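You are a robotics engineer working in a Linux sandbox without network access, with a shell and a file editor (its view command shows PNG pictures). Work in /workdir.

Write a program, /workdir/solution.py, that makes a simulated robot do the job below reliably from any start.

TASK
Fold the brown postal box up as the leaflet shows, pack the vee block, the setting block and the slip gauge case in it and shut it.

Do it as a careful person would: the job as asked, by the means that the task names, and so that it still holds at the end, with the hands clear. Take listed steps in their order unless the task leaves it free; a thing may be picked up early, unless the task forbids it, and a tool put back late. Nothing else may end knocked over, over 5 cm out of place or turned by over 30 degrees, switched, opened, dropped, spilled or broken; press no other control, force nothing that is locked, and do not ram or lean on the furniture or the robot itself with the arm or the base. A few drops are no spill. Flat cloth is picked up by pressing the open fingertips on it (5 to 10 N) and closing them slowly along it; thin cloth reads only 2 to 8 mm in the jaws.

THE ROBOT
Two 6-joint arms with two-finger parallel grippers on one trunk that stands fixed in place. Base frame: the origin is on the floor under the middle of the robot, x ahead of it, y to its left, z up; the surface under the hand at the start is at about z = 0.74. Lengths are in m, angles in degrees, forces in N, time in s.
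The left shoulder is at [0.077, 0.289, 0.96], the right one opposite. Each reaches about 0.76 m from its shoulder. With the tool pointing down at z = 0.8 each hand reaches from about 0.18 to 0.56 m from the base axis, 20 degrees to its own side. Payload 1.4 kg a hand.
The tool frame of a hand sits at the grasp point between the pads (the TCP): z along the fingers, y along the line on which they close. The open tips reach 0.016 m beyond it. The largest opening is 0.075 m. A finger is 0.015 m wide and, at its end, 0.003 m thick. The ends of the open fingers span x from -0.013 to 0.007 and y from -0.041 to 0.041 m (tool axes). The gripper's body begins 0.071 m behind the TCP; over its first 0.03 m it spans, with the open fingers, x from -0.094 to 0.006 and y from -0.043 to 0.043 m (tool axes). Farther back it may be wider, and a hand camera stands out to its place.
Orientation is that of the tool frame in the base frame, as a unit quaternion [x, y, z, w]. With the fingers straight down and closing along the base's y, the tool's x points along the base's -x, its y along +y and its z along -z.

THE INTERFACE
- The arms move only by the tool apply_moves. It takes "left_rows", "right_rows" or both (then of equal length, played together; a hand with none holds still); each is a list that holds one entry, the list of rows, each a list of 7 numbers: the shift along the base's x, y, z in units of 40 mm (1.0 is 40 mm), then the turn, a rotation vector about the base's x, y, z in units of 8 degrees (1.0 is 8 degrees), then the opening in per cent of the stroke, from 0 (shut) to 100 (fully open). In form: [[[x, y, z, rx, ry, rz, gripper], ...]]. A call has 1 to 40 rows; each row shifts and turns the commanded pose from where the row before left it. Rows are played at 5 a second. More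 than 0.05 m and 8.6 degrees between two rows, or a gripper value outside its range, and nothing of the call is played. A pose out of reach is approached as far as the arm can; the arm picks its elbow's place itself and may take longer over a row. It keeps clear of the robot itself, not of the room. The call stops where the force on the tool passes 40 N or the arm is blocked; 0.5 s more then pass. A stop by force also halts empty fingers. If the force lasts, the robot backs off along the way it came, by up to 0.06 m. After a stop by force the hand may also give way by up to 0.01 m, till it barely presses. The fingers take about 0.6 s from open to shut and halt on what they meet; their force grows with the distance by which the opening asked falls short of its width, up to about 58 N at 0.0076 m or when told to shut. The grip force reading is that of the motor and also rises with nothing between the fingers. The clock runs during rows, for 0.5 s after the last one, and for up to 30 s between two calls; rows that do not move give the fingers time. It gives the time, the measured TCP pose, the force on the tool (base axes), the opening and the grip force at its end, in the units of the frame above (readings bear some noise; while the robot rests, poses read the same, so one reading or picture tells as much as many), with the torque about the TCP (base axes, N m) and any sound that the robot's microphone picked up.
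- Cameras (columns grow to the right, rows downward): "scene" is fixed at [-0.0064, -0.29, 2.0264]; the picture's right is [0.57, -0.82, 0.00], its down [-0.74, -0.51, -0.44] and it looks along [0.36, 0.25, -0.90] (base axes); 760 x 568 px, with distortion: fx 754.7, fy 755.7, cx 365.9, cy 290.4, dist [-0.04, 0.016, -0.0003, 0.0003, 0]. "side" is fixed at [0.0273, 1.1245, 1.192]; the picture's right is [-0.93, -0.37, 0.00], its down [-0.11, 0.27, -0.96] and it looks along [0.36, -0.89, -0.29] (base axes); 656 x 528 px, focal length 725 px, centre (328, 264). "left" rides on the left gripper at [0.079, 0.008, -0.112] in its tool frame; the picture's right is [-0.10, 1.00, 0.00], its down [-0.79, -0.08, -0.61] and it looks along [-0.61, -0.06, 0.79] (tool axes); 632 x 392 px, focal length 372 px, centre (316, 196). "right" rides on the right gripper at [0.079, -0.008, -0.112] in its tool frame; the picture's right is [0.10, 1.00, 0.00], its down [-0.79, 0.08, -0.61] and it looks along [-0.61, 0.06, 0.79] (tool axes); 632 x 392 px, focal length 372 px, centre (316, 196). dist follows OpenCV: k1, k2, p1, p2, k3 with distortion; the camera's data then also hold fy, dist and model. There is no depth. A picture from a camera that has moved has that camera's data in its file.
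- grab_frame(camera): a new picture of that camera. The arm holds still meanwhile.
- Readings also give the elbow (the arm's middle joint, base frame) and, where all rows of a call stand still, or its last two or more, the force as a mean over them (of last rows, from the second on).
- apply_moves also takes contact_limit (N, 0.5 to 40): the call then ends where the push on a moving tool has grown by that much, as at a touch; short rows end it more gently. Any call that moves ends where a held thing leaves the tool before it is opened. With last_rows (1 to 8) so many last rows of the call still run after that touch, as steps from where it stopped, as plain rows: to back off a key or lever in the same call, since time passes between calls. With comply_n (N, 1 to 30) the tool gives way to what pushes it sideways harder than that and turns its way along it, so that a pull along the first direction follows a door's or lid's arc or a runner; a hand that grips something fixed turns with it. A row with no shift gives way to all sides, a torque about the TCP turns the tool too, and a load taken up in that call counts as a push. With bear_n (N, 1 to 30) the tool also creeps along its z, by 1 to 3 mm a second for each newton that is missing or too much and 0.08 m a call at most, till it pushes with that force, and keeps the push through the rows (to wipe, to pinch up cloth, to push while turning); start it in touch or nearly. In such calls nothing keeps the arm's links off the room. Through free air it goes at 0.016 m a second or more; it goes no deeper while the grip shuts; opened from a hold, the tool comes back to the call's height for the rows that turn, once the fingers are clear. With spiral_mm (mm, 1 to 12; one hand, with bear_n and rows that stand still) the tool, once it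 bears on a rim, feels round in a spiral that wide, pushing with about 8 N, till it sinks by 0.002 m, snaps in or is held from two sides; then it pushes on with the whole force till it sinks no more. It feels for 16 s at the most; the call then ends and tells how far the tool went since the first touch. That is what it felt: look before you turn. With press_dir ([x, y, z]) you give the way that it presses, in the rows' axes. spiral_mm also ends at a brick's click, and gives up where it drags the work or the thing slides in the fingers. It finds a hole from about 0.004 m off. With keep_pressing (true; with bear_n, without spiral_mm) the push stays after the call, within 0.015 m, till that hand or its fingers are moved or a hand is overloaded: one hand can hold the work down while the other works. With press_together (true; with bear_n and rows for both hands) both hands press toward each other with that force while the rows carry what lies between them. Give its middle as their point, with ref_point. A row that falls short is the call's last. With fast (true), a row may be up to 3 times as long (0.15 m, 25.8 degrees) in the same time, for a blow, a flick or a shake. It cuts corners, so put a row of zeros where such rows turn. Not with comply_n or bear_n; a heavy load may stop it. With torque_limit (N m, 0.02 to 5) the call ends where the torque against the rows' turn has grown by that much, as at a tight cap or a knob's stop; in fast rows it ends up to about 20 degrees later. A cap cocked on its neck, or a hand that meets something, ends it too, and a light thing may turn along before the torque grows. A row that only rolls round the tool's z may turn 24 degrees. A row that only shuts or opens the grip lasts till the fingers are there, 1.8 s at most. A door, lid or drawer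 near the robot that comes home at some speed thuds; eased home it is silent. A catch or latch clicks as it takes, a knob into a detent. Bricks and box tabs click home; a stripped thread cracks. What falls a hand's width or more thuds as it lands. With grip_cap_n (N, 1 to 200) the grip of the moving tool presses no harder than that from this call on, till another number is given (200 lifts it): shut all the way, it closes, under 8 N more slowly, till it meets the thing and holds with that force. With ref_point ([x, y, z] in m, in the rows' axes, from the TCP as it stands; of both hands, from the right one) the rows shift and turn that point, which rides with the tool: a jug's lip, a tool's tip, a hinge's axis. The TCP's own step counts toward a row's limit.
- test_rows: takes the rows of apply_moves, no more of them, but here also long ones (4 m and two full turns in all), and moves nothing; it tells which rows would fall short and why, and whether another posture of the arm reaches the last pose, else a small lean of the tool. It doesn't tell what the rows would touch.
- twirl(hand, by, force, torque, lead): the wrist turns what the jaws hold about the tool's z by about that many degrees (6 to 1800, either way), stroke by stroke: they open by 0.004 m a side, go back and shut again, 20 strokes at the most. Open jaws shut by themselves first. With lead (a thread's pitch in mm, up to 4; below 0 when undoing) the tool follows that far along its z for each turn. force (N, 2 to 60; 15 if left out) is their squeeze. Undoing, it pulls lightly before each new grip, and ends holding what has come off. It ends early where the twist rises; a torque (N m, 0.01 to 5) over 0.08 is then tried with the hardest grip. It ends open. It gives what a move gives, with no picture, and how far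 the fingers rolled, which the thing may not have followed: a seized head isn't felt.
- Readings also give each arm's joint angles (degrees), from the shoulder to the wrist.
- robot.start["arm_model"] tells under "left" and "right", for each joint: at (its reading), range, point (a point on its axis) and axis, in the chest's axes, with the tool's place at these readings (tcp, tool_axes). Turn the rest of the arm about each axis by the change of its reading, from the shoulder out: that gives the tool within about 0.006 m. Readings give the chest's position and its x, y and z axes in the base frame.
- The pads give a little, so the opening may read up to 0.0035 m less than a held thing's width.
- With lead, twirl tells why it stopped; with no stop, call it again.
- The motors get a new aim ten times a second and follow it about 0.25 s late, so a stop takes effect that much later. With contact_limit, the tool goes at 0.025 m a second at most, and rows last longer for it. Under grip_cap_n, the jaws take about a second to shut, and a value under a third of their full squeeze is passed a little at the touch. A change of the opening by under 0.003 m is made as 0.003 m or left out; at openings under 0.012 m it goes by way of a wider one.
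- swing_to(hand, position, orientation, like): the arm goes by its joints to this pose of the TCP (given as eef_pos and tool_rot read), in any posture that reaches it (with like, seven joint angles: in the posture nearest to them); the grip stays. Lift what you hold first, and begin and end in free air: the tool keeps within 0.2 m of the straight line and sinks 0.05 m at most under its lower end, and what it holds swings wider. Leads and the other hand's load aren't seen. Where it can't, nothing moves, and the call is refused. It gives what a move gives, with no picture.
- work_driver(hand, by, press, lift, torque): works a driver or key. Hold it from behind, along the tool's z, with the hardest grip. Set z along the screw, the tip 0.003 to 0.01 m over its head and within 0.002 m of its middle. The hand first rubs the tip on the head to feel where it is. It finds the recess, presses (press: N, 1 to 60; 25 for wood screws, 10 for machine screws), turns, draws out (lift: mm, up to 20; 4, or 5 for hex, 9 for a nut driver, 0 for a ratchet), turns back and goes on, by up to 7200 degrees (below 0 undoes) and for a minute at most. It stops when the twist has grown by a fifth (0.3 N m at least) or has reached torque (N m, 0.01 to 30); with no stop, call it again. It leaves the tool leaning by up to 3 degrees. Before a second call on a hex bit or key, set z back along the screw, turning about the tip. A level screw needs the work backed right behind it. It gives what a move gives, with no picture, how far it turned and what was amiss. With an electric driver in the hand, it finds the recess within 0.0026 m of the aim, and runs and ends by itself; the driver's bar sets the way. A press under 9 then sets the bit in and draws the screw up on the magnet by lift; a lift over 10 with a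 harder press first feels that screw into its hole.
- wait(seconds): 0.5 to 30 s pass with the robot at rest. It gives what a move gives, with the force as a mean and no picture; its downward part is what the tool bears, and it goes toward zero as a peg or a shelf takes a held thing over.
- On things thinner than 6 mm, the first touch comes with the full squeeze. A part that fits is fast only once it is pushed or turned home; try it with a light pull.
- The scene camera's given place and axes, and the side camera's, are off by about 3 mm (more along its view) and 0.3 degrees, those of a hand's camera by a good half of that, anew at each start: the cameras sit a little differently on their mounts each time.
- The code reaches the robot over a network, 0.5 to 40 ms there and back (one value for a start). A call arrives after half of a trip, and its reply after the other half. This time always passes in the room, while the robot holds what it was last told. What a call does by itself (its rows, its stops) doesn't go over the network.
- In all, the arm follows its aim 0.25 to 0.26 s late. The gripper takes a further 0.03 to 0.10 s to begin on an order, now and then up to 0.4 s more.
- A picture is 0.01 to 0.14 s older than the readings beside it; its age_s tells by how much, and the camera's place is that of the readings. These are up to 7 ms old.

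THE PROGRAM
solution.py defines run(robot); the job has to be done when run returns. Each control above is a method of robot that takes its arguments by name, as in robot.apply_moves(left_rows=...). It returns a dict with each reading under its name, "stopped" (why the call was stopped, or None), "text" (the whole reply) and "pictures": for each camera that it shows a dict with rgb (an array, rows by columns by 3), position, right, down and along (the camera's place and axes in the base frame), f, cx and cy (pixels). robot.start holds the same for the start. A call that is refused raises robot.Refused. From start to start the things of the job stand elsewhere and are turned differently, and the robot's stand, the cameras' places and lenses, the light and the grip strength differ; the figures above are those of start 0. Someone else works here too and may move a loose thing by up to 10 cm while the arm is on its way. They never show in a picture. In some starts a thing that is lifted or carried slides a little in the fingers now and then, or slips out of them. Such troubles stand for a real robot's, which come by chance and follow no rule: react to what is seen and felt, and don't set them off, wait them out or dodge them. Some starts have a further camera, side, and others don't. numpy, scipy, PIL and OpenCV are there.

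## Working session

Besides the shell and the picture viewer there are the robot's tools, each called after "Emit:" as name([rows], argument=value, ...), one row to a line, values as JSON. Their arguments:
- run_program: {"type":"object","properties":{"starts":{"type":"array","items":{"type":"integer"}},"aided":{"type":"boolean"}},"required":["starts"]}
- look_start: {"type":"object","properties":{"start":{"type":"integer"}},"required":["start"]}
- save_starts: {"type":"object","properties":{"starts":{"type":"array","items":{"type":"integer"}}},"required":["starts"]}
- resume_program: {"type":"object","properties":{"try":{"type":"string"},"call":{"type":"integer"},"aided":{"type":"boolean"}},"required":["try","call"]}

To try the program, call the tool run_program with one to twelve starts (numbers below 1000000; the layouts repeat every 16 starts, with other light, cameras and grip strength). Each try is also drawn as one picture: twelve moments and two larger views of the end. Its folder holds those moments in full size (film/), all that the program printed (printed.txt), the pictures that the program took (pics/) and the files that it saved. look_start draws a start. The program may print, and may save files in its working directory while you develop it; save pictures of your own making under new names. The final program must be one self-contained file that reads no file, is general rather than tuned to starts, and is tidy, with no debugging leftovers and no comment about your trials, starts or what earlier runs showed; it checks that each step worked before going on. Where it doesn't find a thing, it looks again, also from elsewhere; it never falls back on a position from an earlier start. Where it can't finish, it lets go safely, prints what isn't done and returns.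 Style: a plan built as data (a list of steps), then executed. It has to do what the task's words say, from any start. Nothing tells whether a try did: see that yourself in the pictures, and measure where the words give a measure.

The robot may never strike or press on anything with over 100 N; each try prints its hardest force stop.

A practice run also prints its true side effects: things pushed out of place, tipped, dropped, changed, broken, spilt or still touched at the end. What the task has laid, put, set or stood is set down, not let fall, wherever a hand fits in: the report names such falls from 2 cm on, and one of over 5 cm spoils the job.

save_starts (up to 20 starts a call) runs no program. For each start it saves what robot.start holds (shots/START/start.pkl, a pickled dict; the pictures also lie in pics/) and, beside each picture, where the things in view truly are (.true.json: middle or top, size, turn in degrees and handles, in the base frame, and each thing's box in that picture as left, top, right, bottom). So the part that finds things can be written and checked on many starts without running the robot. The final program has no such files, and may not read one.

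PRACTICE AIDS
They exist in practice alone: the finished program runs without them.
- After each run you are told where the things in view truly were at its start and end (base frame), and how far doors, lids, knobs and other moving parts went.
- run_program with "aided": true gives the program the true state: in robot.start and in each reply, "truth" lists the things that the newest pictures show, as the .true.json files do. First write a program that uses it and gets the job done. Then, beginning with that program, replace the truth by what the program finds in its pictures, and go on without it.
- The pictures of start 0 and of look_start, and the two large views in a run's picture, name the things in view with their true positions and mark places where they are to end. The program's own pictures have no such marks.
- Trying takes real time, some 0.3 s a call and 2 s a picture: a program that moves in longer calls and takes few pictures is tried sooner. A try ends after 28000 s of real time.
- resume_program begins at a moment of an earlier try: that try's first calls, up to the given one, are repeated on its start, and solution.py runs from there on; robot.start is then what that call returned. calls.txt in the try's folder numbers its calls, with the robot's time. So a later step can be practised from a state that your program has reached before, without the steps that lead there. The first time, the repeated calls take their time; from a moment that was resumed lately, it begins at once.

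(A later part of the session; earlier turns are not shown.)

```bash
cd /workdir && cat dev/moves.py
```

```text
from motion import *


def hand_axes(fingers, camera_side):
    z = unit(fingers)
    x = unit(np.array(camera_side, float) - z * (z @ camera_side))
    return np.c_[x, cross_matrix(z) @ x, z]


def pose(tip, R, opening, finger=0, **how):
    """A key from lengths in mm; with `finger` (+1 or -1 along the tool's y) the place is that finger's tip."""
    return Key((np.array(tip, float) - R[:, 1] * finger * opening / 2) / 1000, R, opening / 1000, **how)


def on_panel(name, angles, out, along=0.0, above=0.0):
    """A point (mm) given from the middle of a panel's crease, and the panel's axes: out, along, above."""
    middle, way = HINGES[name]
    R, t = panel_frame(name, angles)
    axes = R @ np.c_[cross_matrix(UP) @ way, way, UP]
    return (R @ middle + t) * 1000 + axes @ [out, along, above], axes


def pinch(name, angles, out, along, slant, camera, opening, above=0.0, roll=0.0, **how):
    """The fingers on both faces of a panel, pointing at its crease but for the slant."""
    tip, axes = on_panel(name, angles, out, along, above)
    c, s = math.cos(rad(slant)), math.sin(rad(slant))
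    R = about(axes[:, 1], roll) @ hand_axes(axes @ [-c, s, 0], axes @ [s, c, 0] * camera)
    return pose(tip, R, opening, **how)


def variants(way, **choices):
    return [way(**dict(zip(choices, values))) for values in product(*choices.values())]


def pins(us, vs, best, force):
    """Press the blank onto the table with the shut fingers, near the line along which it will be pushed."""
    def way(spot, lean, yaw):
        down = pose((*spot, 3), spin(rad([*lean, 0])) @ Rz(yaw) @ DOWN, 0, push=-force * UP)
        return 0.2 * np.hypot(*lean) + 0.08 * math.dist(spot, best), [down.but(shift=(0, 0, 50)), down.but(shift=(0, 0, 4)), down]
    return variants(way, spot=product(us, vs), lean=product((-22, 0, 22), repeat=2), yaw=range(0, 360, 45))


def flicks(name, length, places, leans, now, stages):
    """Push on a panel's edge, towards its crease, and carry it up by friction through stages of
    (angles, distance from the crease, force)."""
    out, along = on_panel(name, {}, 0)[1].T[:2]
    force, height = stages[0][2], on_panel(name, now, length)[0][2]
    under = min(height - 3, 10) if height > 8 else 1.5
    stages = [stage for stage in stages[:-3] if on_panel(name, stage[0], length)[0][2] > height + 5] + stages[-3:]

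    def way(place, tilt, camera, lean):
        R = about(out, tilt) @ about(np.cross(UP, out), lean) @ hand_axes(-UP, camera * along)

        def at(angles, s, inward, down=-1.0, above=-under, **how):
            return pose(on_panel(name, angles, s, place, above)[0], R, 60, np.sign(R[:, 1] @ out), push=-inward * out - down * UP, **how)
        if height > 8:
            near, *meet = at(now, length + 10, 0, 0), at(now, length, force, 0, pace=0.6)
        else:
            near, *meet = (at({}, length + 8, 0, 2, pace=0.5), at({}, length, force, 3, pace=0.6, pause=2), at({}, length, 3, 9, pause=2),
                           at({}, length, force, 3, note='feel'), at({}, length, force, 0))
        clear = at(*stages[-3][:2], 0, 0, -22)
        return 0.4 * abs(tilt) + 0.3 * abs(lean - leans[0]) + 0.05 * abs(place), [
            near.but(shift=45 * UP), near.but(shift=8 * UP, note='settle'), near, *meet,
            *[at(*stage, pace=0.6) for stage in stages[:-1]], at(*stages[-1], above=-1.5, pause=4), clear, clear.but(shift=35 * UP)]
    return variants(way, place=places, tilt=(-20, -12, -6, 0, 6, 12, 20), camera=(-1, 1), lean=leans)


def lifts(ear, angles):
    length, place = 49 if 'front' in ear else 47.2, -4 * np.sign(HINGES[ear][0][0] * HINGES[ear][1][0])
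    return flicks(ear, length, [place], (7, 14), angles, [({ear: a}, length - inset, force) for a, inset, force in (
        (13, 0, 6), (26, 0, 6), (42, 1, 5), (60, 5, 2.8), (80, 11, 1.8), (112, 13, 1.4))])


def wall(front, top, inner):
    return {'front': front, 'top': top, 'inner': inner}


def raises(angles):
    return flicks('inner', 35.6, (-12, 0, 12), (16, 10), angles, [(wall(front, bend, bend), out, force) for front, bend, out, force in (
        (18, 6, 35.6, 5), (35, 10, 35.6, 4.5), (52, 10, 33, 3.5), (72, 10, 28, 3.5), (90, 10, 22, 3.5))])


def ajar(angle):
    """The back and the lid when the lid has come up that far from flat."""
    back = min(0.58 * angle, 90)
    return {'back': back, 'lid': angle - back}


def hoists(angles):
    return flicks('flap', 30.2, (-40, 0, 40), (20, 12), angles, [({'back': back, 'lid': lid}, out, force) for back, lid, out, force in (
        (16, 10, 30, 2), (26, 24, 26, 2), (36, 34, 20, 1.5), (50, 42, 15, 1.3), (70, 48, 12, 1.3))])


def hauls(ear, angles):
    """Stand a side up by its lifted ear, and turn the ear back so that it won't prop the side."""
    side = PANELS[ear][0]
    outward = np.sign(HINGES[ear][0][0] * HINGES[ear][1][0])
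    first, (hinge, axis) = angles[side], HINGES[side]

    def way(start, end, camera, bend):
        def at(a, e, slant, torque=0.0, g=0, above=0, **how):
            key = pinch(ear, {ear: e, side: a}, 24, 5 * outward, -slant * outward, camera, g, above, **how)
            swing = np.cross(axis, key.tip - hinge)
            return key._replace(tip=key.tip + 0.008 * key.R[:, 2], push=torque * swing / (swing @ swing))
        wide, last = at(first, bend, start, 0, 50, -10), at(65, -5, end, 0, 36, pause=1)
        return 0.08 * abs(start - 30) + 0.08 * abs(end - 60) + 0.1 * abs(bend - 65), [
            wide.but(back=45), wide, at(first, bend, start, 0, 24, pace=0.4), at(first, bend, start, pause=2, note='pinched'),
            at(first + 30, bend - 5, (2 * start + end) / 3, 0.16), at(first / 2 + 60, bend - 20, (start + 2 * end) / 3, 0.16),
            at(88, 10, end, 0.12), at(105, -50, end, 0.12, pause=3), at(65, -5, end), last, last.but(back=45)]
    return variants(way, start=(-10, 10, 30), end=(60, 75, 90, 105), camera=(-1, 1), bend=(60, 75))


def lifted(angles, by):
    """The creases when the lid has been pushed up by so many degrees."""
    back = min(angles['back'] + 0.58 * by, 90)
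    return {**angles, 'back': back, 'lid': angles['back'] + angles['lid'] + by - back}


def lid_grasps(upper):
    """Slants and camera sides that keep the fingers' broad side off the lid."""
    if not upper:
        return list(product((-30, -15, 0, 15, 30), (-1, 1)))
    return [(-upper * slant, upper) for slant in (30, 45, 60, 75, 90)] + [(-upper * slant, -upper) for slant in (25, 40, 55)]


def rolls(name, angles):
    """Pinch a wing or the flap of the raised lid and roll it in."""
    now, upper = angles['back'] + angles['lid'], np.sign(HINGES[name][1][1])

    def way(along, grasp, early, lifts, top):
        at = lambda by, a, g=0, **how: pinch(name, {**lifted(angles, by), name: a}, 17, along, *grasp, g, squeeze=45, **how)
        (first, last), start, rest = lifts, angles[name] + early, 0.5 * top
        grip = at(first, start, pause=2, note='pinched')

        def behind(by, gap, opening, **how):
            tip, axes = on_panel(name, lifted(angles, by), 17, along, -gap - early / 5)
            return pose(tip, grip.R, opening, -np.sign(grip.R[:, 1] @ axes[:, 2]), **how)
        wide, free = behind(0, 15, 60), at(max(last, 20 - now) if last < 0 else 0.6 * last, rest, 30, pause=1)._replace(R=at(last, rest).R)
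        return 0.1 * early + 0.2 * (140 - top) + 0.05 * abs(first - 15), [
            wide.but(back=45), wide, behind(first, 2, 40), behind(first, 2, 16, pace=0.3), grip,
            *[at(*both) for both in np.linspace((first, start), (last, top), 5)[1:-1]],
            at(last, top, pause=4), at(last, (top + rest) / 2), at(last, rest), at(last, rest, 20), free, free.but(back=45)]
    if name == 'flap':
        return variants(way, along=(-30, 0, 30), grasp=lid_grasps(upper), early=(20, 35),
                        lifts=[(6, 8 - now), (6, 25 - now)], top=(110, 125, 140))
    return variants(way, along=[38 * upper], grasp=lid_grasps(upper), early=(15, 30, 45), lifts=[(by, by) for by in (8, 20, 35)], top=(120, 140))


def presses(spot, force, lean=15):
    """Press straight down on a place with the shut fingers."""
    def way(lean, yaw):
        down = pose(spot, spin(rad([*lean, 0])) @ Rz(yaw) @ DOWN, 0, push=-force * UP, pause=3)
        return 0.3 * np.hypot(*lean), [down.but(shift=45 * UP), down.but(shift=6 * UP, note='settle'), down.but(), down, down.but(), down.but(shift=45 * UP)]
    return variants(way, lean=list(product((-lean, 0, lean), repeat=2)), yaw=(90, 270))


def crimps(ear, angles):
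    """Sweep an ear round with one finger while the other keeps outside the side, then squeeze the two flat together."""
    hinge, axes = on_panel(ear, {PANELS[ear][0]: 90}, 0)
    out, inward = axes[:, 0], axes[:, 2]
    now = rad(angles[ear])

    def way(lean, tilt):
        R = about(out, lean) @ about(np.cross(UP, out), tilt) @ hand_axes(-UP, -out)

        def at(beyond, within, opening, push=(0, 0), **how):
            return pose(hinge - 5 * UP + beyond * out + within * inward, R, opening, np.sign(R[:, 1] @ inward),
                        push=push[0] * out + push[1] * inward, squeeze=8, **how)
        first = at(36, min(47 * math.sin(now) - 22, 0), 14)
        free, last = at(20, 20, 34, pause=1), at(-40, 12, 24).but(shift=6 * UP)
        return 0.3 * abs(lean) + 0.2 * abs(tilt), [
            first.but(back=50), first, at(36, 0, 14, (0, 1)), at(28, 16, 30, (-1, 1)), at(8, 26, 42, (-1.5, 0)),
            at(-18, 22, 36, (-1.5, -1), pace=0.7), at(-24, 12, 18, (-1, 0), pace=0.4), at(-24, 5, 0, (-1, 0), pause=5),
            at(-24, 18, 30, pace=0.5), at(0, 24, 38), free, free.but(back=32), last.but(back=26), last,
            last.but(shift=10.5 * inward, push=3.5 * inward, pause=2), last, last.but(back=45)]
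    return variants(way, lean=(-12, 0, 12), tilt=(-30, -15, 0, 15, 30))


def tucks(angles):
    """Stand the front up, roll the inner wall down over the ears, drawing it outwards meanwhile, and squeeze it home."""
    def way(tilt, camera, leaning):
        def at(front, top, inner, lean, inward, down, above=-2, **how):
            tip = on_panel('inner', wall(front, top, inner), 26, 0, above)[0]
            R = Rx(lean * leaning) @ Ry(tilt) @ hand_axes(-UP, (camera, 0, 0))
            opening = 50 if inner < 35 else tip[1] + 73 + (80 - inner) / 4
            return pose(tip, R, opening, np.sign(R[1, 1]), push=np.array([0, inward, -down]), pace=0.5, **how)
        first = at(angles['front'], angles['top'], angles['inner'], 1, 0, 0, above=-18)
        home = pose((0, -68.2, 14), Ry(tilt) @ hand_axes(-UP, (camera, 0, 0)), 0, squeeze=12)
        return 0.3 * abs(tilt) + 0.2 * (16 - leaning), [
            first.but(back=40), first, at(70, 8, 5, 1, 2, 0), at(90, 16, 12, 1, 5, 1, pause=2), at(90, 32, 19, 1, 5, 3),
            at(90, 45, 27, 1, 2, 5.5), at(88, 62, 32, 0.8, -1.5, 9), at(86, 78, 40, 0.5, -4, 9, pause=2),
            at(87, 92, 50, 0.2, -4, 7, pause=2), at(90, 90, 70, 0, -2, 6, pause=2),
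            home.but(14, pace=0.25, pause=2, squeeze=30), home.but(14, back=12, pace=0.5, squeeze=30), home.but(back=12, pause=5),
            home.but(back=12, push=-12 * UP, pace=0.5), home.but(push=-22 * UP, pace=0.5, pause=2),
            home.but(12, push=-8 * UP), home.but(30, pause=1), home.but(30, back=55)]
    return variants(way, tilt=(-24, -12, 0, 12, 24), camera=(-1, 1), leaning=(8, 16))


def steers(angles, handles, frames, down):
    """Pinch the box by a standing side or ear and take it through frames, bearing down on it."""
    def way(name, along, slant, camera, steep):
        place = along if 'side' in name else 5 * np.sign(HINGES[name][0][0] * HINGES[name][1][0])

        def at(opening, **how):
            return pinch(name, {**angles, name: min(angles[name] + steep, 90)}, 18 if 'side' in name else 24, place, slant, camera,
                         opening, squeeze=45 if down else 30, **how)
        last = at(30, pause=1).within(frames[-1])
        return 0.1 * abs(slant) + 0.1 * steep, [
            at(40).but(back=45), at(40), at(0, pause=2, note='pinched'),
            *[at(0).within(frame)._replace(push=-down * UP) for frame in frames], at(0, pause=1).within(frames[-1]), last, last.but(back=45)]
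    return variants(way, name=handles, along=(-35, 0, 35), slant=range(-45, 46, 15), camera=(-1, 1), steep=(5, 20))


def slides(angles, handles, now, goal):
    """Slide the box from one (x, y, yaw) to another."""
    return steers(angles, handles, [relative(frame_at(*place), frame_at(*now)) for place in np.linspace(now, goal, 5)[1:]], 0)


def rocks(crease, by, angles):
    """Rock the tray over a crease and back, so that the table bends up the panel beyond it."""
    return steers(angles, ['side-', 'side+'], [bend(crease, -by * s) for s in (0.25, 0.5, 0.75, 1, 1, 1, 0.75, 0.5, 0.25, 0)], 5)


def rakes(name, length, anchor, top, angles):
    """Press one finger on the card inside a standing panel, and with the other bend the panel over to `top` degrees."""
    out, along = on_panel(name, {}, 0)[1].T[:2]
    raised = [{key: s * angles[key] for key in ('back', 'lid')} for s in ((1, 0.6, 0.3, 0) if 'wing' in name else (0,))]
    hold, first = min(length - 4, 0.6 * anchor), min(anchor, 60 - length * math.cos(rad(angles[name])))

    def way(place, tilt, camera):
        def at(lean, opening, down=0, inward=0, state={}, above=1.5, anchor=anchor, **how):
            R = about(out, tilt) @ about(np.cross(UP, out), -lean) @ hand_axes(-UP, camera * along)
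            tip = on_panel(name, state, -anchor, place, 1.5)[0] + (above - 1.5) * UP
            return pose(tip, R, opening, -np.sign(R[:, 1] @ out), push=-down * UP - inward * out, **how)

        def over(angle, **how):
            span = anchor + hold * np.exp(1j * rad(angle))
            return at(deg(np.angle(span)), abs(span), 12 + angle / 11, angle / 25 - 2, **how)
        near = [at(6, 75, state=state, above=7, anchor=first) for state in raised]
        clear = [at(18, 75, state=state, above=8) for state in raised[::-1]]
        return 0.3 * abs(tilt) + 0.05 * abs(place), [
            near[0].but(shift=45 * UP), *near, near[-1].but(note='settle'), at(6, 75, above=6), at(6, 75, above=0), at(6, 75, 18),
            at(18, 0.95 * anchor + 0.5 * length, 20, 1, pace=0.6), over(95, pace=0.5), over(120, pace=0.2),
            *[over(angle, pace=0.4, pause=1) for angle in range(135, top, 15)], over(top, pause=4), over(top - 20),
            at(26, 70, 16, pace=0.3, pause=2), *clear, clear[-1].but(shift=45 * UP)]
    return variants(way, place=(-20, 0, 20), tilt=(-24, -12, 0, 12, 24), camera=(-1, 1))


def hands_over(item, start, goal, rise):
    """Take an item that lies at one frame and set it down at another, `rise` mm above the table on the way."""
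    def way(camera, lean, turn):
        R = Ry(camera * lean) @ hand_axes(-UP, (camera, 0, 0))
        low = pose((8 * R[0, 2], 0, 4 + 6 * abs(R[0, 2])), R, 0, squeeze=50)
        end = (goal[0] @ Rz(turn), goal[1])
        swing, loose = unspin(end[0] @ start[0].T), min(item.size[0], item.size[1] + 3) + 7
        gate = end[1] + unit(start[1] - end[1]) * min(0.16, 0.8 * math.dist(start[1], end[1]))
        if rise > 40 and gate[1] > 0.07:
            gate = np.array([math.copysign(0.16, gate[0]), 0.07, 0])

        def high(share, place, **how):
            return low.but(shift=rise * UP, push=item.weight * UP, **how).within((spin(share * swing) @ start[0], place * [1, 1, 0]))
        take = [low.but(75, shift=80 * UP), low.but(72, shift=28 * UP, note='settle'), low.but(loose + 16), low.but(pause=4, note='gripped')]
        leave = [low.but(push=-2 * UP, pace=0.5, pause=1, note='set_down'), low.but(loose, pause=3), low.but(loose, shift=80 * UP)]
        return 0.15 * abs(lean - 5), [
            *[key.within(start) for key in take], high(0, start[1], note='trim'), high(0.5, (start[1] + gate) / 2),
            high(1, gate, note='trim'), high(1, end[1], note='trim'), *[key.within(end) for key in leave]]
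    return variants(way, camera=(-1, 1), lean=range(-20, 46, 5), turn=(0, 180))


def draws(place, height, shift, force):
    """Press on top of a thing with the shut fingers and draw it along the table."""
    pull = unit([*shift, 0]) * 0.55 * force - force * UP

    def way(heading, lean, roll):
        R = Rz(heading) @ Ry(lean) @ Rz(roll) @ DOWN
        on, there = pose((*place, height + 1), R, 0), (*shift, 0)
        return 0.1 * lean, [
            on.but(shift=60 * UP), on.but(shift=8 * UP, note='settle'), on.but(shift=-2 * UP), on.but(push=-force * UP), on.but(push=pull),
            on.but(shift=there, push=pull, pace=0.7, pause=3), on.but(shift=there, push=-force * UP), on.but(shift=there),
            on.but(shift=there + 60 * UP)]
    return variants(way, heading=range(0, 360, 20), lean=(0, 20, 40, 55, 68), roll=range(0, 360, 90))


def shuts(angles):
    """Stand the lid up, stroke forwards low along it so that the back wall leads, draw the flap in, and press the lid home."""
    def way(camera, tilt, leaning, place):
        def at(spot, lean, push=(0, 0), opening=0, **how):
            R = Rx(-lean) @ Ry(tilt) @ hand_axes(-UP, (camera, 0, 0))
            return pose((place, *spot[-2:]), R, opening, np.sign(R[1, 1]), push=np.array([0.0, *push]), squeeze=10, **how)

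        def behind(back, lid, out, share=1.0, gap=4, **how):
            return at(on_panel('lid', {'back': back, 'lid': lid}, out, 0, -gap)[0], share * leaning, **how)

        def hook(state, gap, **how):
            key = behind(state['back'], state['lid'], 135, 0.8, 1.5, **how)
            return key._replace(tip=key.tip + 0.024 * key.R[:, 2] + [0, gap / 1000, 0])
        first, now = hook(angles, 22), angles['back'] + angles['lid']
        return 0.3 * abs(tilt) + 0.2 * (40 - leaning) + 0.05 * abs(place), [
            first.but(back=40), first, *[hook(lifted(angles, by), 0, push=(-1, 0)) for by in np.linspace(0, 80 - now, 4)],
            behind(42, 48, 105), behind(42, 50, 56), *[behind(*stage, pace=0.6) for stage in (
                (58, 48, 58), (75, 50, 64), (90, 54, 74, 0.8), (90, 66, 88, 0.6), (90, 75, 98, 0.5))],
            at((-24, 69), 22, (0, -1), 72), at((-24, 69), -16, (0, -1), 72, pause=2), at((-24, 66), -20, (0, -1), 47, pace=0.3, pause=2),
            at((-25, 62), -23, (1, -4), 35, pace=0.3, pause=3), at((-25, 57), -16, (1, -3), 34, pause=2), at((-25, 54), 12, (0, -2), 45, pause=1),
            at((-25, 44), 10, (0, -3), 45, pace=0.5, pause=2), at((-25, 60), 10, opening=45), at((0, 140), 10, opening=45)]
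    return variants(way, camera=(-1, 1), tilt=(-24, -12, 0, 12, 24), leaning=(30, 40), place=(-30, 0, 30))


def gazes(target, distance, roll):
    """Point a hand's camera at a place (base frame), with the hand rolled about that far."""
    def way(pitch, yaw, extra):
        R = Rz(yaw) @ Ry(-pitch) @ Rz(roll + extra) @ DOWN
        tip = target - R @ (np.array([-0.35, 0, 0.93]) * distance + [0.079, 0, -0.112 - TIP])
        return 0.1 * (abs(pitch - 10) + abs(extra)), [Key(tip, R, STROKE)]
    return variants(way, pitch=range(-10, 61, 10), yaw=range(-45, 46, 15), extra=(-20, 0, 20))
```

```bash
cd /workdir && cat dev/job.py
```

```text
from moves import *

SPOT = np.array([0.40, 0.07])
SEARCH = [(0.55, -0.2), (0.6, 0.05), (0.4, -0.3), (0.7, -0.3), (0.4, 0.1), (0.45, 0.35)]


class Packer(Body):
    """Keeps track of the box and the items, and brings them where the hands can work on them."""

    def __init__(self, robot):
        super().__init__(robot)
        self.leaflet, self.places, self.packed, self.ready = None, {}, set(), False

    def pose(self):
        return self.world.x[self.world.at['box']].copy()

    def gaze(self, hand, place, roll=0, distance=0.3):
        here = relative((np.eye(3), np.zeros(3)), self.world.box())
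        options = gazes(np.r_[place, TABLE_Z], distance, roll)
        choice = self.choose([(cost, [key.within(here)]) for cost, (key,) in options], hands=[hand])
        if choice.room > 0:
            self.travel(hand, options[choice.index][1][0])
        return self.view(hand)

    def survey(self):
        """Find the table, the leaflet, the blank and the items, and learn the arms' errors from views of the blank."""
        views = [self.view('scene', self.robot.start)] if self.reply is self.robot.start else []
        for hand in sorted(HANDS, key=lambda hand: -abs(self.measured(hand).tip[1])):
            self.park(hand)
        views += [self.view(camera) for camera in ('scene', *HANDS)]
        for view in views[-2:]:
            self.world.fit_mount(view)
        self.map_room(views)
        pose = find_blank(views, self.table)
        if pose is None:
            raise Trouble('the blank is not in sight')
        self.world.reset(self.world.at['box'], pose, [0.008, 0.008, rad(3)])
        self.world.fit(views[-3])
        for hand in HANDS:
            for roll in (-50, 50, 0):
                views.append(self.gaze(hand, self.pose()[:2], roll))
                self.world.fit(views[-1])
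            self.park(hand)
        self.map_room(views)
        self.locate(*ITEMS)
        self.ready = True

    def map_room(self, views):
        for view in views:
            self.world.aim(view)
        self.table = find_table(views)
        self.leaflet = find_leaflet(views, self.table)
        self.avoid(self.places)

    def avoid(self, names):
        """Keep the arms off the leaflet and these items."""
        self.blocks = {name: (*frame_at(*self.places[name]), ITEMS[name].bounds()) for name in names}
        if self.leaflet:
            self.blocks['leaflet'] = self.leaflet

    def spot_items(self, view, names):
        """Note where the view shows these items on the table, and tell which it shows."""
        for solid in slabs(self.pose(), self.world.angles()) + [block_corners(*self.leaflet)] * bool(self.leaflet):
            view.hide(solid)
        found = find_items(view, names, lambda place: inside(self.table, place) > -0.01)
        self.places.update({name: pose for name, (_, pose) in found.items()})
        return set(found)

    def locate(self, *names):
        loose = [name for name in ITEMS if name not in self.packed]
        seen = self.spot_items(self.view('scene'), loose)
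        for place in [self.places[name][:2] for name in names if name in self.places and name not in seen] + SEARCH:
            if seen >= set(names):
                break
            hand = 'left' if place[1] > 0.06 else 'right'
            self.park(other(hand))
            seen |= self.spot_items(self.gaze(hand, place), loose)
        self.avoid(self.places)
        self.park_both()
        if not seen >= set(names):
            raise Trouble(f'the {(set(names) - seen).pop()} is not in sight')

    def park_both(self):
        for hand in HANDS:
            self.park(hand)

    def inspect(self, before, after):
        """Measure the box after work that was to take it from one state to another."""
        raise NotImplementedError

    def sight(self, hand, item=None):
        """Look from close by, and check that the box or the item is still where it was."""
        view = self.view(hand)
        if item is None:
            self.world.loosen(0.001, 0.5)
            self.world.fit(view)
            return
        was, period = self.places[item], ITEMS[item].period()
        if item not in self.spot_items(view, [name for name in ITEMS if name not in self.packed]):
            raise Trouble(f'the {item} is gone from its place')
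        now = self.places[item]
        now[2] -= period * round((now[2] - was[2]) / period)
        if math.dist(now[:2], was[:2]) > 0.02 or abs(now[2] - was[2]) > rad(12):
            raise Trouble(f'the {item} has been moved')

    def work(self, ways, choice, item=None, outcome=None):
        """Hold the box if the choice asks for it, look, and do the thing; `ways` gives the options for the state as known."""
        if choice.room <= 0:
            raise Trouble('the hands have no room')
        hand, idle = choice.hand, other(choice.hand)
        if choice.hold:
            self.travel(idle, choice.hold[0].within(self.world.box()))
            self.perform(idle, choice.hold[1:])
        self.travel(hand, ways()[choice.index][1][0].within(self.world.box()))
        self.sight(hand, item)
        self.perform(hand, ways()[choice.index][1])
        if outcome is not None:
            self.world.x[:len(outcome)] = outcome
        self.park(hand)
        if choice.hold:
            self.perform(idle, choice.hold[-2::-1])
            self.park(idle)

    def let_go(self):
        """Put down what is held, and take both hands clear."""
        busy = [hand for hand in HANDS if self.arms[hand].key is not LOOKOUTS[hand]]
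        for hand in sorted(busy, key=lambda hand: -self.wanted(hand).push[2]):
            with suppress(Trouble):
                if self.laden == hand and self.arms[hand].opening > 0.03:
                    here = self.measured(hand)
                    q = self.joints(hand, [here.but(shift=-depth * UP) for depth in range(0, 70, 4)])[0]
                    self.play(hand, [(angles, 0) for angles in q], contact_limit=8)
            self.laden = None
            with suppress(Trouble):
                here = self.measured(hand).but(min(1000 * self.arms[hand].opening + 14, 75), pause=3)
                self.follow(hand, [here, here.but(back=30, shift=25 * UP)])
            with suppress(Trouble):
                self.park(hand)
        self.park_both()

    def state(self, pose=None, **creases):
        angles = {**self.world.angles(), **creases}
        return np.r_[self.pose() if pose is None else pose, rad([angles[name] for name in CREASES])]

    def strain(self, poses):
        """How badly places suit the box: by overhang, and by nearness to the leaflet and the chest."""
        def at(points):
            turned = (points[:, 0] + 1j * points[:, 1]) * np.exp(1j * poses[:, 2:])
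            return np.stack([turned.real + poses[:, :1], turned.imag + poses[:, 1:2], points[:, 2] + 0 * turned.real], -1)
        corners = at(np.vstack(slabs((0, 0, 0), self.world.angles())))
        base, ears = (inside(self.table, at(SLABS[0] * scale)[..., :2]).min(1) for scale in (1, [1.3, 1.7, 1]))
        cost = 30 * ramp(base, 0.015, -0.07) + 6 * ramp(ears, 0.025, -0.06) + 20 * ramp(block_gaps(CHEST, corners).min(1), 0.005, 0)
        if self.leaflet:
            R, t, bounds = self.leaflet
            gap = block_gaps(bounds, (at(EDGE_POINT[::4] + TABLE_Z * UP) - t) @ R).min(1)
            cost += 3 * ramp(gap, 0.06, 0.025) + 30 * ramp(gap, 0.025, 0)
        return cost

    def station(self, yaws, judge):
        """Bring the box where `judge` finds the hands room, turned near one of these yaws. Returns the choice there."""
        for moves in range(5):
            now, angles = self.pose(), self.world.angles()
            handles = [name for name in ('side-', 'side+') if angles[name] > 40] or [
                name for name in CREASES if 'ear' in name and angles[name] > 45]
            turn = min((rad(yaw) - wrap(now[2] - rad(45)) - rad(45) for yaw in yaws), key=abs) if handles else 0
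            far = abs(turn) > rad(95)
            goal = now[2] + (turn / 2 if far else turn)
            poses = np.vstack([now, list(product(SPOT[0] + np.arange(-4, 9, 2) / 100, SPOT[1] + np.arange(-14, 13, 2) / 100,
                                                 goal + rad(np.arange(-32, 33, 8) if handles else [0])))])
            scale = np.array([0.02, 0.04, rad(7)])
            cost = np.abs((poses - [*SPOT, goal]) / scale).sum(1) + self.strain(poses)
            cost[0] += 99 if far else -3 - 3 * moves
            tried = []
            while len(tried) < 10 and not (tried and tried[-1][0] >= 5):
                i = cost.argmin()
                self.avoid(self.places if i == 0 else ())
                choice = judge(frame_at(*poses[i]))
                tried.append((9 if far else choice.room * (1 if i else 5 if moves else 2), i, choice))
                cost += 4 * np.exp(-np.square((poses - poses[i]) / scale).sum(1) / 3)
                cost[i] = np.inf
            _, i, choice = max(tried)
            self.avoid(self.places)
            if i == 0:
                return choice
            self.move_box(poses[i], handles)
        raise Trouble('the box finds no place to be worked on')

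    def move_box(self, goal, handles):
        now = self.pose()
        sweep = np.linspace(now, goal, 12)
        self.clear(sweep)
        if handles:
            def ways():
                return slides(self.world.angles(), handles, self.pose(), goal)
        else:
            def ways():
                return draws((0, 30), 2, 1000 * relative(frame_at(*goal), self.world.box())[1][:2], 6)
        before, after = self.state(), self.state(goal)
        self.work(ways, self.choose(ways()), outcome=after)
        self.inspect(before, after)

    def distances(self, sweep, points):
        """How far points on the table are from the box at any of these places."""
        placed = fold({**self.world.angles(), **ajar(0)})
        points = np.c_[points, np.full(len(points), TABLE_Z)]
        return np.min([panel_gaps(placed, (points - t) @ R) for R, t in (frame_at(*pose) for pose in sweep)], axis=0)

    def clear(self, sweep):
        """Set aside the items that the box would come near."""
        for _ in range(8):
            loose = [name for name in ITEMS if name not in self.packed]
            self.locate(*loose)
            gaps = {name: self.distances(sweep, block_corners(*self.blocks[name])[:, :2]).min() for name in loose}
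            near = [name for name in loose if gaps[name] < 0.03]
            if not near:
                return
            try:
                self.set_aside(max(near, key=lambda name: -self.places[name][1]), sweep)
            except Trouble:
                self.let_go()
        raise Trouble('the items stay in the way')

    def set_aside(self, name, sweep):
        """Bring an item within easy reach, clear of the box's sweep and of the other items."""
        item, start = ITEMS[name], self.places[name][:2]
        foot = min((arm.chain.foot[:2] for arm in self.arms.values()), key=lambda foot: math.dist(foot, start + [0, -0.1]))
        points = GROUND[::4, 75::4].reshape(-1, 3)[:, :2]
        points = points[(inside(self.table, points) > 0.045) & (np.linalg.norm(points - foot, axis=1) < 0.64)]
        others = np.array([place[:2] for key, place in self.places.items() if key != name])
        between = np.linspace(start + 0 * points, points, 9)[1:]
        passing = np.linalg.norm(between[..., None, :] - others, axis=-1).min(-1)
        crossing = self.distances([self.pose()], between.reshape(-1, 2)).reshape(passing.shape)
        later = [(*SPOT, yaw) for yaw in rad(np.arange(-60, 31, 15))]
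        cost = (6 * ramp(np.linalg.norm(points - foot, axis=1), 0.49, 0.64) + 6 * ramp(inside(self.table, points), 0.075, 0.04)
                + 30 * ramp(self.distances(sweep, points), 0.09, 0) + 12 * ramp(self.distances(later, points), 0.1, 0)
                + 30 * ramp(passing[-1], 0.1, 0.04) + 4 * ramp(passing.min(0), 0.08, 0.05) + 10 * ramp(crossing.min(0), 0.03, 0)
                + np.linalg.norm(points - start, axis=1) / 0.08)
        goal, rise = points[cost.argmin()], 8 if passing.min(0)[cost.argmin()] > 0.078 else 33

        def local(*pose):
            return relative(frame_at(*pose), self.world.box())

        def by_grip():
            return hands_over(item, local(*self.places[name]), local(*goal, math.atan2(*(goal - foot)[::-1])), rise)

        def by_touch():
            here = local(*self.places[name])[1][:2]
            return draws(1000 * here, item.size[2], 1000 * (local(*goal, 0)[1][:2] - here), 13)
        self.avoid(set(self.places) - {name})
        ways, choice = by_grip, self.choose(by_grip(), touch=())
        if choice.room < 3:
            ways, choice = by_touch, self.choose(by_touch(), touch=())
        self.work(ways, choice, name)


class Survey(NamedTuple):
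    what: str
    tries: int = 2

    def done(self, packer):
        return packer.ready

    def do(self, packer):
        packer.survey()


class Fold(NamedTuple):
    """Work on creases: how, with the box turned how, held where, the angles that it leaves, and those that it must."""
    what: str
    ways: Callable
    yaws: tuple
    pin: Callable
    leaves: dict
    needs: Callable
    lying: dict = {}
    tries: int = 4

    def done(self, packer):
        return self.needs(packer.world.angles())

    def do(self, packer):
        def ways():
            return self.ways(packer.world.angles())
        holds = self.pin and self.pin()
        choice = packer.station(self.yaws, lambda frame: packer.choose(ways(), holds, frame=frame, angles=self.lying))
        before, after = packer.state(), packer.state(**self.leaves)
        packer.work(ways, choice, outcome=after)
        packer.inspect(before, after)


class Lock(Fold):
    def done(self, packer):
        return packer.heard.count('click') >= 2 and super().done(packer)


class Pack(NamedTuple):
    what: str
    name: str
    yaws: tuple
    tries: int = 8

    def done(self, packer):
        return self.name in packer.packed

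    def do(self, packer):
        item = ITEMS[self.name]
        if not packer.packed:
            packer.station(self.yaws, lambda frame: packer.choose(shuts(packer.world.angles()), frame=frame, angles=ajar(0)))
        packer.locate(self.name)
        slot = np.eye(3), np.array([*item.slot, 1000 * CARD]) / 1000

        def ways():
            return hands_over(item, relative(frame_at(*packer.places[self.name]), packer.world.box()), slot, 48)
        packer.avoid(set(packer.places) - {self.name})
        choice = packer.choose(ways(), touch=())
        if choice.room < 3:
            return packer.set_aside(self.name, [packer.pose()])
        packer.work(ways, choice, self.name)
        packer.inspect(packer.state(), packer.state())
        packer.check_packed(self.name)


def side_steps(ear):
    side, (u, v) = PANELS[ear][0], np.sign(HINGES[ear][0][:2])
    ears = [name for name in CREASES if PANELS[name][0] == side]
    yaws = (-55, 125)
    return [
        Fold(f'lift the {ear}', partial(lifts, ear), yaws,
             partial(pins, u * np.r_[30, 60, 100], -v * np.r_[20, 55, 95], (97 * u, -50 * v), 20),
             {ear: 66}, lambda a: a[ear] > 45 or a[side] > 35),
        Fold(f'haul the {side} up', partial(hauls, ear), yaws, partial(pins, (0, -40 * u), (-50, 0, 50), (-40 * u, 60 * v), 22),
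             {ear: -7, side: 53}, lambda a: a[side] > 35 and a[ear] < 15),
        Fold(f'fold the {side} over', partial(rakes, side, 38, 44, 145), yaws, None, {side: 72}, lambda a: a[side] > 62),
        Fold(f'crease the {side}', partial(rakes, side, 38, 58, 175), yaws, None,
             {side: 89, **dict.fromkeys(ears, -25)}, lambda a: a[side] > 82)]


def ear_step(ear, yaw):
    u, v = np.sign(HINGES[ear][0][:2])
    return Fold(f'turn the {ear} in', partial(crimps, ear), (yaw,), partial(pins, -u * np.r_[0, 25, 50], -v * np.r_[35, 10, -15], (0, 0), 12),
                {ear: 87}, lambda a: a[ear] > 79)


PIN_BACK = partial(pins, (-20, 0, 20), (15, 30, 45), (0, 15), 20)
PIN_FRONT = partial(pins, (-30, 0, 30), (-35, -10), (0, -10), 14)
PLAN = [
    Survey('find the blank and the items'),
    *side_steps('back ear-'),
    *side_steps('front ear+'),
    ear_step('back ear-', -35),
    ear_step('back ear+', -30),
    ear_step('front ear-', 24),
    ear_step('front ear+', 24),
    Fold('bend the front up', partial(rocks, 'front', 50), (15,), None, {'front': 15}, lambda a: a['front'] > 7),
    Fold('raise the front', raises, (15,), PIN_BACK, wall(47, 3, 0), lambda a: a['front'] > 30),
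    Fold('roll the inner wall over', tucks, (15,), PIN_BACK, wall(89, 80, 98), lambda a: a['top'] + a['inner'] > 155, wall(90, 90, 90)),
    Lock('press its tabs home', lambda a: presses((0, -68, 42), 25), (15,), None, {**wall(89, 89, 90), 'side-': 90, 'side+': 90},
         lambda a: a['front'] > 80),
    Fold('bend the back up', partial(rocks, 'back', 60), (15,), None, {'back': 20}, lambda a: a['back'] > 7),
    Fold('raise the back and the lid', hoists, (18,), PIN_FRONT, ajar(47), lambda a: a['back'] + a['lid'] > 30),
    *[Fold(f'turn the {wing} in', partial(rolls, wing), (20,), PIN_FRONT, {wing: 68}, lambda a, wing=wing: a[wing] > 45, ajar(0))
      for wing in ('wing-', 'wing+')],
    Fold('turn the flap in', partial(rolls, 'flap'), (15,), None, {'flap': 70, 'back': 10, 'lid': 19}, lambda a: a['flap'] > 48, ajar(0)),
    *[Fold(f'crease the {wing}', partial(rakes, wing, 30, 43, 175), (15,), None, {wing: 94}, lambda a, wing=wing: a[wing] > 86, ajar(0))
      for wing in ('wing-', 'wing+')],
    *[Pack(f'pack the {name}', name, (-14,)) for name in ITEMS],
    Fold('shut the lid', shuts, (-14,), None, {'back': 88, 'lid': 93, 'flap': 85}, lambda a: a['back'] > 80 and a['back'] + a['lid'] > 175, ajar(0)),
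]


def execute(packer, plan):
    """Do each step until it is seen to be done. Returns the steps that are left."""
    for i, step in enumerate(plan):
        for _ in range(step.tries):
            if step.done(packer):
                break
            try:
                step.do(packer)
            except Trouble as trouble:
                print(f'{step.what}: {trouble}')
                packer.let_go()
                packer.inspect(packer.state(), packer.state(**getattr(step, 'leaves', {})))
        if not step.done(packer):
            return plan[i:]
    return []
```

```bash
cd /workdir && cat dev/xp.py dev/mock.py dev/state.py; cat solution.py
```

```text
"""development harness: logging subclass of Packer; AIDED uses the truth for the box"""
from job import *
import job, pickle, time
np.set_printoptions(precision=1,suppress=True,linewidth=200)
TN={'left side':'side-','right side':'side+','left back ear':'back ear-','right back ear':'back ear+','left front ear':'front ear-','right front ear':'front ear+','back wall':'back','front wall':'front','lid':'lid','lid flap':'flap','wall top':'top','inner wall':'inner','left lid wing':'wing-','right lid wing':'wing+'}
SH={'side-':'s-','side+':'s+','front ear-':'fe-','front ear+':'fe+','back ear-':'be-','back ear+':'be+','front':'fr','top':'tp','inner':'in','back':'bk','lid':'lid','flap':'fl','wing-':'w-','wing+':'w+'}
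def tangles(T): return {TN[t['name'][17:]]:t['now'] for t in T if t['name'][17:] in TN}
def tthing(T,n='brown postal box'):
    b=[t for t in T if t['name']==n]
    return np.array([*b[0]['centre'][:2],rad(b[0]['yaw']+90*(n=='vee block'))]) if b else None
def ints(a): return '('+','.join('%.0f'%x for x in a).replace('-0,','0,')+')'
def overlay(W,v):
    W.aim(v); pts,px,n,sw,free,idx=W.edges(v); im=(255*(v.rgb[...,::-1]/255.)**.7).astype(np.uint8)
    for (x,y),f in zip(px,free): cv2.circle(im,(int(round(x)),int(round(y))),1,(255,0,0) if f else (0,0,255),-1)
    return im
def push(arm):
    p,R,points,axes=arm.chain.forward(arm.q)
    return np.linalg.lstsq(np.cross(axes,p+TIP*R[:,2]-points)/STIFFNESS[:,None],arm.goal-arm.q,rcond=None)[0]
LOG=[]
def log(*a):
    with open('log.txt','a') as f: print(*a,file=f)
job.print=log
class X(Packer):
    n=0; mock=False; aided=False; detail=(); step=''; index=0
    def __init__(s,robot):
        super().__init__(robot); s.T={}; s.shown={}; s.t0=time.time(); s.batch=[]; s.peak=0
    def note(s,reply):
        for t in reply.get('truth') or []: s.T[t['name']]=t
    @property
    def truth(s): return list(s.T.values())
    def take(s,reply):
        super().take(reply); s.note(reply); s.peak=max([s.peak]+[np.linalg.norm(reply[h+'_ft_force']) for h in HANDS])
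        for l in reply.get('text','').split('\n'):
            if l.strip() and not s.mock and not l.startswith(('left joints','right joints','stops so','left_','right_','t:','chest','truth')): log('  TEXT',l[:200])
    def view(s,c,reply=None):
        reply=reply or s.robot.grab_frame(camera=c); s.note(reply); v=super().view(c,reply); s.n+=1; v.n=s.n
        if not s.mock:
            p=dict(reply['pictures'][c]); p['rgb']=cv2.imencode('.png',p['rgb'])[1]
            pickle.dump(dict(name=c,pic=p,q=v.q,cast=v.cast,clear=np.packbits(v.clear>0),truth=s.truth,x=s.world.x.copy(),P=s.world.P.copy(),step=s.step,t=s.reply['t']),open(f'v{s.n:03d}.pk','wb'))
        return v
    def true_state(s):
        x=s.state(**tangles(s.truth)); b=tthing(s.truth)
        if b is not None: b[2]=x[2]+wrap(b[2]-x[2]); x[:3]=b
        return x
    def diff(s,a,b,least=1.5):
        Rb=Rz(deg(b[2])); d=a-b
        return 'box%s'%ints([*(Rb.T@[*d[:2],0])[:2]*1000,deg(d[2])]),[k for k in SH if abs(deg(d[3+CREASES.index(k)]))>least]
    def st(s,tag,*hs):
        Rb,tb=s.world.box(); A=tangles(s.truth); ch=[k for k in SH if k in A and abs(A[k]-s.shown.get(k,0))>1.5]; s.shown.update({k:A[k] for k in ch})
        log(tag,*[f"{h[0]} d{ints(Rb.T@(s.measured(h).tip-s.wanted(h).tip)*1000)} F{ints(Rb.T@push(s.arms[h]))} g{s.arms[h].opening*1000:.0f}" for h in hs],s.diff(s.true_state(),s.state())[0],' '.join(f'{SH[k]}={A[k]:.0f}' for k in ch))
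    def follow(s,hand,keys):
        if not any(d in s.step for d in s.detail): return super().follow(hand,keys)
        for k in keys: super().follow(hand,[k]); s.st('   '+ints(relative((k.R,k.tip),s.world.box())[1]*1000),hand)
    def travel(s,hand,key):
        a=s.arms[hand]; re0=a.realign
        def re():
            c=a.command[0]; r=re0()
            if r: log('  realign',hand,ints((a.command[0]-c)*1000))
            return r
        a.realign=re
        try: super().travel(hand,key)
        finally: del a.realign
    def work(s,ways,choice,item=None,outcome=None):
        k=ways()[choice.index][1][1] if choice.index is not None else None
        log('  %s %s%s room %.0f merit %.0f (%s) #%s'%(ways.__qualname__.replace('.<locals>','').replace('Packer.',''),choice.hand,'' if not item else ' '+item,choice.room,choice.merit,choice.why,choice.index),ints([*s.pose()[:2]*1000,deg(s.pose()[2])]))
        super().work(ways,choice,item,outcome)
        if s.mock and item:
            K=ways()[choice.index][1]; F=s.world.box(); a,b=K[1].within(F),K[-1].within(F); t=s.T[item]; dy=deg(unspin(b.R@a.R.T)[2])
            t['centre']=list(b.tip+Rz(dy)@(np.array(t['centre'])-a.tip)); t['yaw']+=dy; log('    ',ints(a.tip[:2]*1000),'->',ints(b.tip[:2]*1000))
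    def sight(s,hand,item=None):
        a=relative((np.eye(3),s.measured(hand).tip),s.world.box())[1]; was=s.places.get(item)
        if not s.mock: super().sight(hand,item)
        d=(relative((np.eye(3),s.measured(hand).tip),s.world.box())[1]-a)*1000 if not item else (s.places[item]-was)[:3]*[1000,1000,57]
        if abs(d).max()>2.5: log('    sight v%d corr'%s.n,ints(d))
    def inspect(s,before,after):
        n=s.n; x,P=s.world.x.copy(),s.world.P.copy()
        if s.mock: s.world.reset(slice(0,17),after,[.001,.001]+[.01]*15); return
        if s.aided:
            for c in ('scene',*HANDS): s.view(c)
            s.world.reset(slice(0,17),s.true_state(),[.001,.001]+[.01]*15)
        else: super().inspect(before,after)
        pickle.dump(dict(views=list(range(n+1,s.n+1)),before=before,after=after,x=x,P=P,table=s.table,leaflet=s.leaflet,chains=s.world.chains,true=s.true_state(),step=s.step,places=s.places),open(f'i{n+1:03d}.pk','wb'))
        t=s.true_state(); e=s.state(); bx,ch=s.diff(t,np.r_[after[:3],before[3:]],3); eb,ec=s.diff(e,t,4); g=lambda x,k:deg(x[3+CREASES.index(k)])
        log('    => i%d'%(n+1),bx,*[f'{SH[k]}={g(t,k):.0f}' for k in ch],'peak %.0f'%s.peak,*([] if s.aided or not s.T else ['| err',eb,*[f'{SH[k]}{g(e,k)-g(t,k):+.0f}' for k in ec]])); s.peak=0
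    def spot_items(s,view,names):
        if not s.mock: return super().spot_items(view,names)
        s.places.update({n:np.r_[tthing(s.truth,n),0] for n in names}); return set(names)
    def check_packed(s,name):
        if not (s.aided or s.mock): return super().check_packed(name)
        p=tthing(s.truth,name); R,t=relative(frame_at(*p),s.world.box()); log('    lies at',ints([*t[:2]*1000,deg(unspin(R)[2])]))
        if np.linalg.norm(t)<.08: s.packed.add(name); s.places[name]=np.r_[p,CARD]
    def save(s):
        if s.mock: return
        pickle.dump({k:v for k,v in s.__dict__.items() if k not in ('robot','reply')},open('state_%02d.pk'%s.index,'wb'))
class Logged:
    def __init__(s,i,step): s.i,s.s=i,step
    def __getattr__(s,k): return getattr(s.s,k)
    def do(s,b):
        first=b.step!=s.what; b.step,b.index=s.what,s.i
        log('%d %s  t=%.1f call=%d real=%.0f'%(s.i,s.what,b.reply['t'],b.robot.count,time.time()-b.t0))
        if first: b.calls=b.robot.count; b.save()
        s.s.do(b)
class Counted:
    def __init__(s,r): s.r=r; s.count=0; s.start=r.start; s.Refused=r.Refused
    def __getattr__(s,k):
        def f(**a): s.count+=1; return getattr(s.r,k)(**a)
        return f
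def go(robot,aided=False,resume=None,last=99,detail=(),plan=None):
    if resume:
        S=pickle.load(open('/workdir/shots/15/start.pkl','rb'))
        for k in ('arm_model','chest position'): robot.start.setdefault(k,S[k])
        waited='left_joint angles' not in robot.start
        if waited: robot.start.update(robot.wait(seconds=.5))
    b=X(Counted(robot))
    if resume:
        b.__dict__.update(pickle.load(open('/workdir/runs/%s/state_%02d.pk'%resume,'rb'))); b.t0=time.time(); b.robot.count=b.calls+waited-(resume[0][:3]=='076'); b.step=''
    b.aided,b.detail,b.mock=aided,detail,type(robot).__name__=='Mock'
    left=execute(b,[Logged(i,s) for i,s in enumerate(plan or PLAN)][b.index:last+1])
    log('LEFT',[s.what for s in left[:1]],'t=%.0f real=%.0f'%(b.reply['t'],time.time()-b.t0)); print('left:',[s.what for s in left[:1]])
    return b
"""kinematic dry run: python3 dev/mock.py START..."""
import sys,os; os.environ['OPENBLAS_NUM_THREADS']='1'; sys.path[:0]=['/workdir','/workdir/dev']
from util import start,truth
from core import *
import vision,motion,job,xp
cv2.setNumThreads(1)
motion.LAG=motion.LAG*1e-3
vision.World.fit=lambda s,v,*a,**k:(200,200)
vision.World.fit_mount=lambda *a:None
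for n in ('pinched','gripped','set_down','trim','feel'): setattr(motion.Body,n,lambda s,h:None)
def survey(s):
    v=s.view('scene',s.robot.start); s.map_room([v]); s.world.reset(slice(0,3),xp.tthing(s.truth),[.001]*3)
    for hand in sorted(HANDS, key=lambda hand: -abs(s.measured(hand).tip[1])): s.park(hand)
    s.view=lambda *a:v; s.locate(*job.ITEMS); s.ready=True
xp.X.survey=survey
class Mock:
    class Refused(Exception): pass
    def __init__(s,n):
        s.start=start(n); s.T=list(truth(n).values()); s.start['truth']=s.T; s.state=dict(s.start); s.t=0;s.calls=0
        for k,nm in enumerate(job.ITEMS):
            if nm not in truth(n): s.T.append(dict(name=nm,centre=[.42,-.27,.75],yaw=10))
        s.ch={h:Chain(s.start['arm_model'][h],np.array(s.start['chest position'])) for h in HANDS}
        s.pose={h:s.ch[h].forward(s.ch[h].q0)[:2] for h in HANDS}
    def rep(s):
        s.calls+=1
        for h in HANDS:
            q,_=s.ch[h].inverse(*s.pose[h]); j=np.zeros(7); j[s.ch[h].used]=deg(q)
            s.state[h+'_joint angles']=list(j); s.state[h+'_eef_pos']=list(s.pose[h][0])
        s.state['t']=s.t; s.state['text']='heard: click, click'
        return dict(s.state)
    def apply_moves(s,left_rows=None,right_rows=None,**k):
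        for h,rows in (('left',left_rows),('right',right_rows)):
            for r in (rows[0] if rows else []):
                p,R=s.pose[h]; s.pose[h]=(p+np.array(r[:3])*.04,spin(rad(np.array(r[3:6])*8))@R); s.state[h+'_gripper_width']=r[6]*.00075
        s.t+=.5+.2*len((left_rows or right_rows)[0])
        return s.rep()
    def wait(s,seconds): s.t+=seconds; return s.rep()
    def grab_frame(s,camera): return dict(pictures=s.start['pictures'],truth=s.T)
def one(n):
    d=f'/tmp/mock/{n}'; os.makedirs(d,exist_ok=True); os.chdir(d); open('log.txt','w')
    try: xp.go(Mock(n))
    except Exception:
        import traceback; xp.log(traceback.format_exc()[-900:])
    return open('log.txt').read()
if __name__=='__main__':
    from multiprocessing import get_context
    N=list(map(int,sys.argv[1:]))
    with get_context('fork').Pool(2) as p: R=p.map(one,N,1)
    for n,r in zip(N,R):
        if len(N)==1: print(r)
        else: print(n,'moves',r.count('move_box'),'aside',r.count('by_grip'),r.count('by_touch'),'tight',[l.split('room')[1][:25] for l in r.split('\n') if re.search(r'room (-\w+|[0-2]) ',l)],'|',[l for l in r.split('\n') if ': ' in l][:2],r.strip().split('\n')[-1])
"""load a saved state offline"""
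import sys,os; os.environ['OPENBLAS_NUM_THREADS']='1'; sys.path[:0]=['/workdir','/workdir/dev']
from xp import *
import util,glob
class _R:
    Refused=Exception
    def __init__(s): s.start=util.start(15)
def load(run,i):
    b=X(_R()); b.__dict__.update(pickle.load(open(glob.glob('/workdir/runs/%03d_*'%run)[0]+'/state_%02d.pk'%i,'rb'))); return b
import sys; sys.path[:0]=['/workdir/dev','/workdir']
from xp import *
def run(robot):
    b=go(robot, aided=True, resume=('076_start15',15), last=14)
    def wig(h,tag):
        a=b.arms[h]; g=a.goal.copy(); o=[]
        for s in (1,-1):
            b.play(h,[(g+s*rad(3),.075)]*2+[(g+s*rad(1),.075)]+[(g,.075)]*3); o.append(deg(a.q-g))
        log(tag,*o)
    def swing(h):
        a=b.arms[h]; t=b.reply['t']
        b.take(b.robot.swing_to(hand=h,position=a.command[0].tolist(),orientation=Rotation.from_matrix(a.command[1]).as_quat().tolist(),like=b.reply[h+'_joint angles'])); log('swing',b.reply['t']-t,deg(a.q-a.goal))
    h='left'
    wig(h,'base'); swing(h); wig(h,'swung')
    b.take(b.robot.apply_moves(left_rows=[[[.5,-.5,.3,.5,0,.5,100]]])); wig(h,'shifted'); swing(h); wig(h,'swung')
    # does a stop of the moving hand reset the pin?
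    ch=b.choose(tucks(b.world.angles()),PIN_BACK(),angles=wall(90,90,90)); hand,idle=ch.hand,other(ch.hand)
    b.travel(idle, ch.hold[0].within(b.world.box())); b.perform(idle, ch.hold[1:]); log('pinned',b.reply['left_ft_force'])
    k=Key(np.array([.42,-.13,.76]),DOWN,0); b.travel(hand,k); log('pinned',b.reply['left_ft_force'])
    try: b.play(hand,[(b.joints(hand,[k.but(shift=-d*UP)])[0][0],0) for d in range(0,50,5)],contact_limit=6)
    except Trouble as t: log('T',b.reply['left_ft_force'])
    b.take(b.robot.wait(seconds=1)); log('after touch',b.reply['left_ft_force'])
    try: b.follow(hand,[k.but(shift=-20*UP,push=-48*UP,pace=.5)])
    except Trouble as t: log('T',b.reply['left_ft_force'])
    b.take(b.robot.wait(seconds=1)); log('after stop',b.reply['left_ft_force'],b.reply['right_ft_force'])
```

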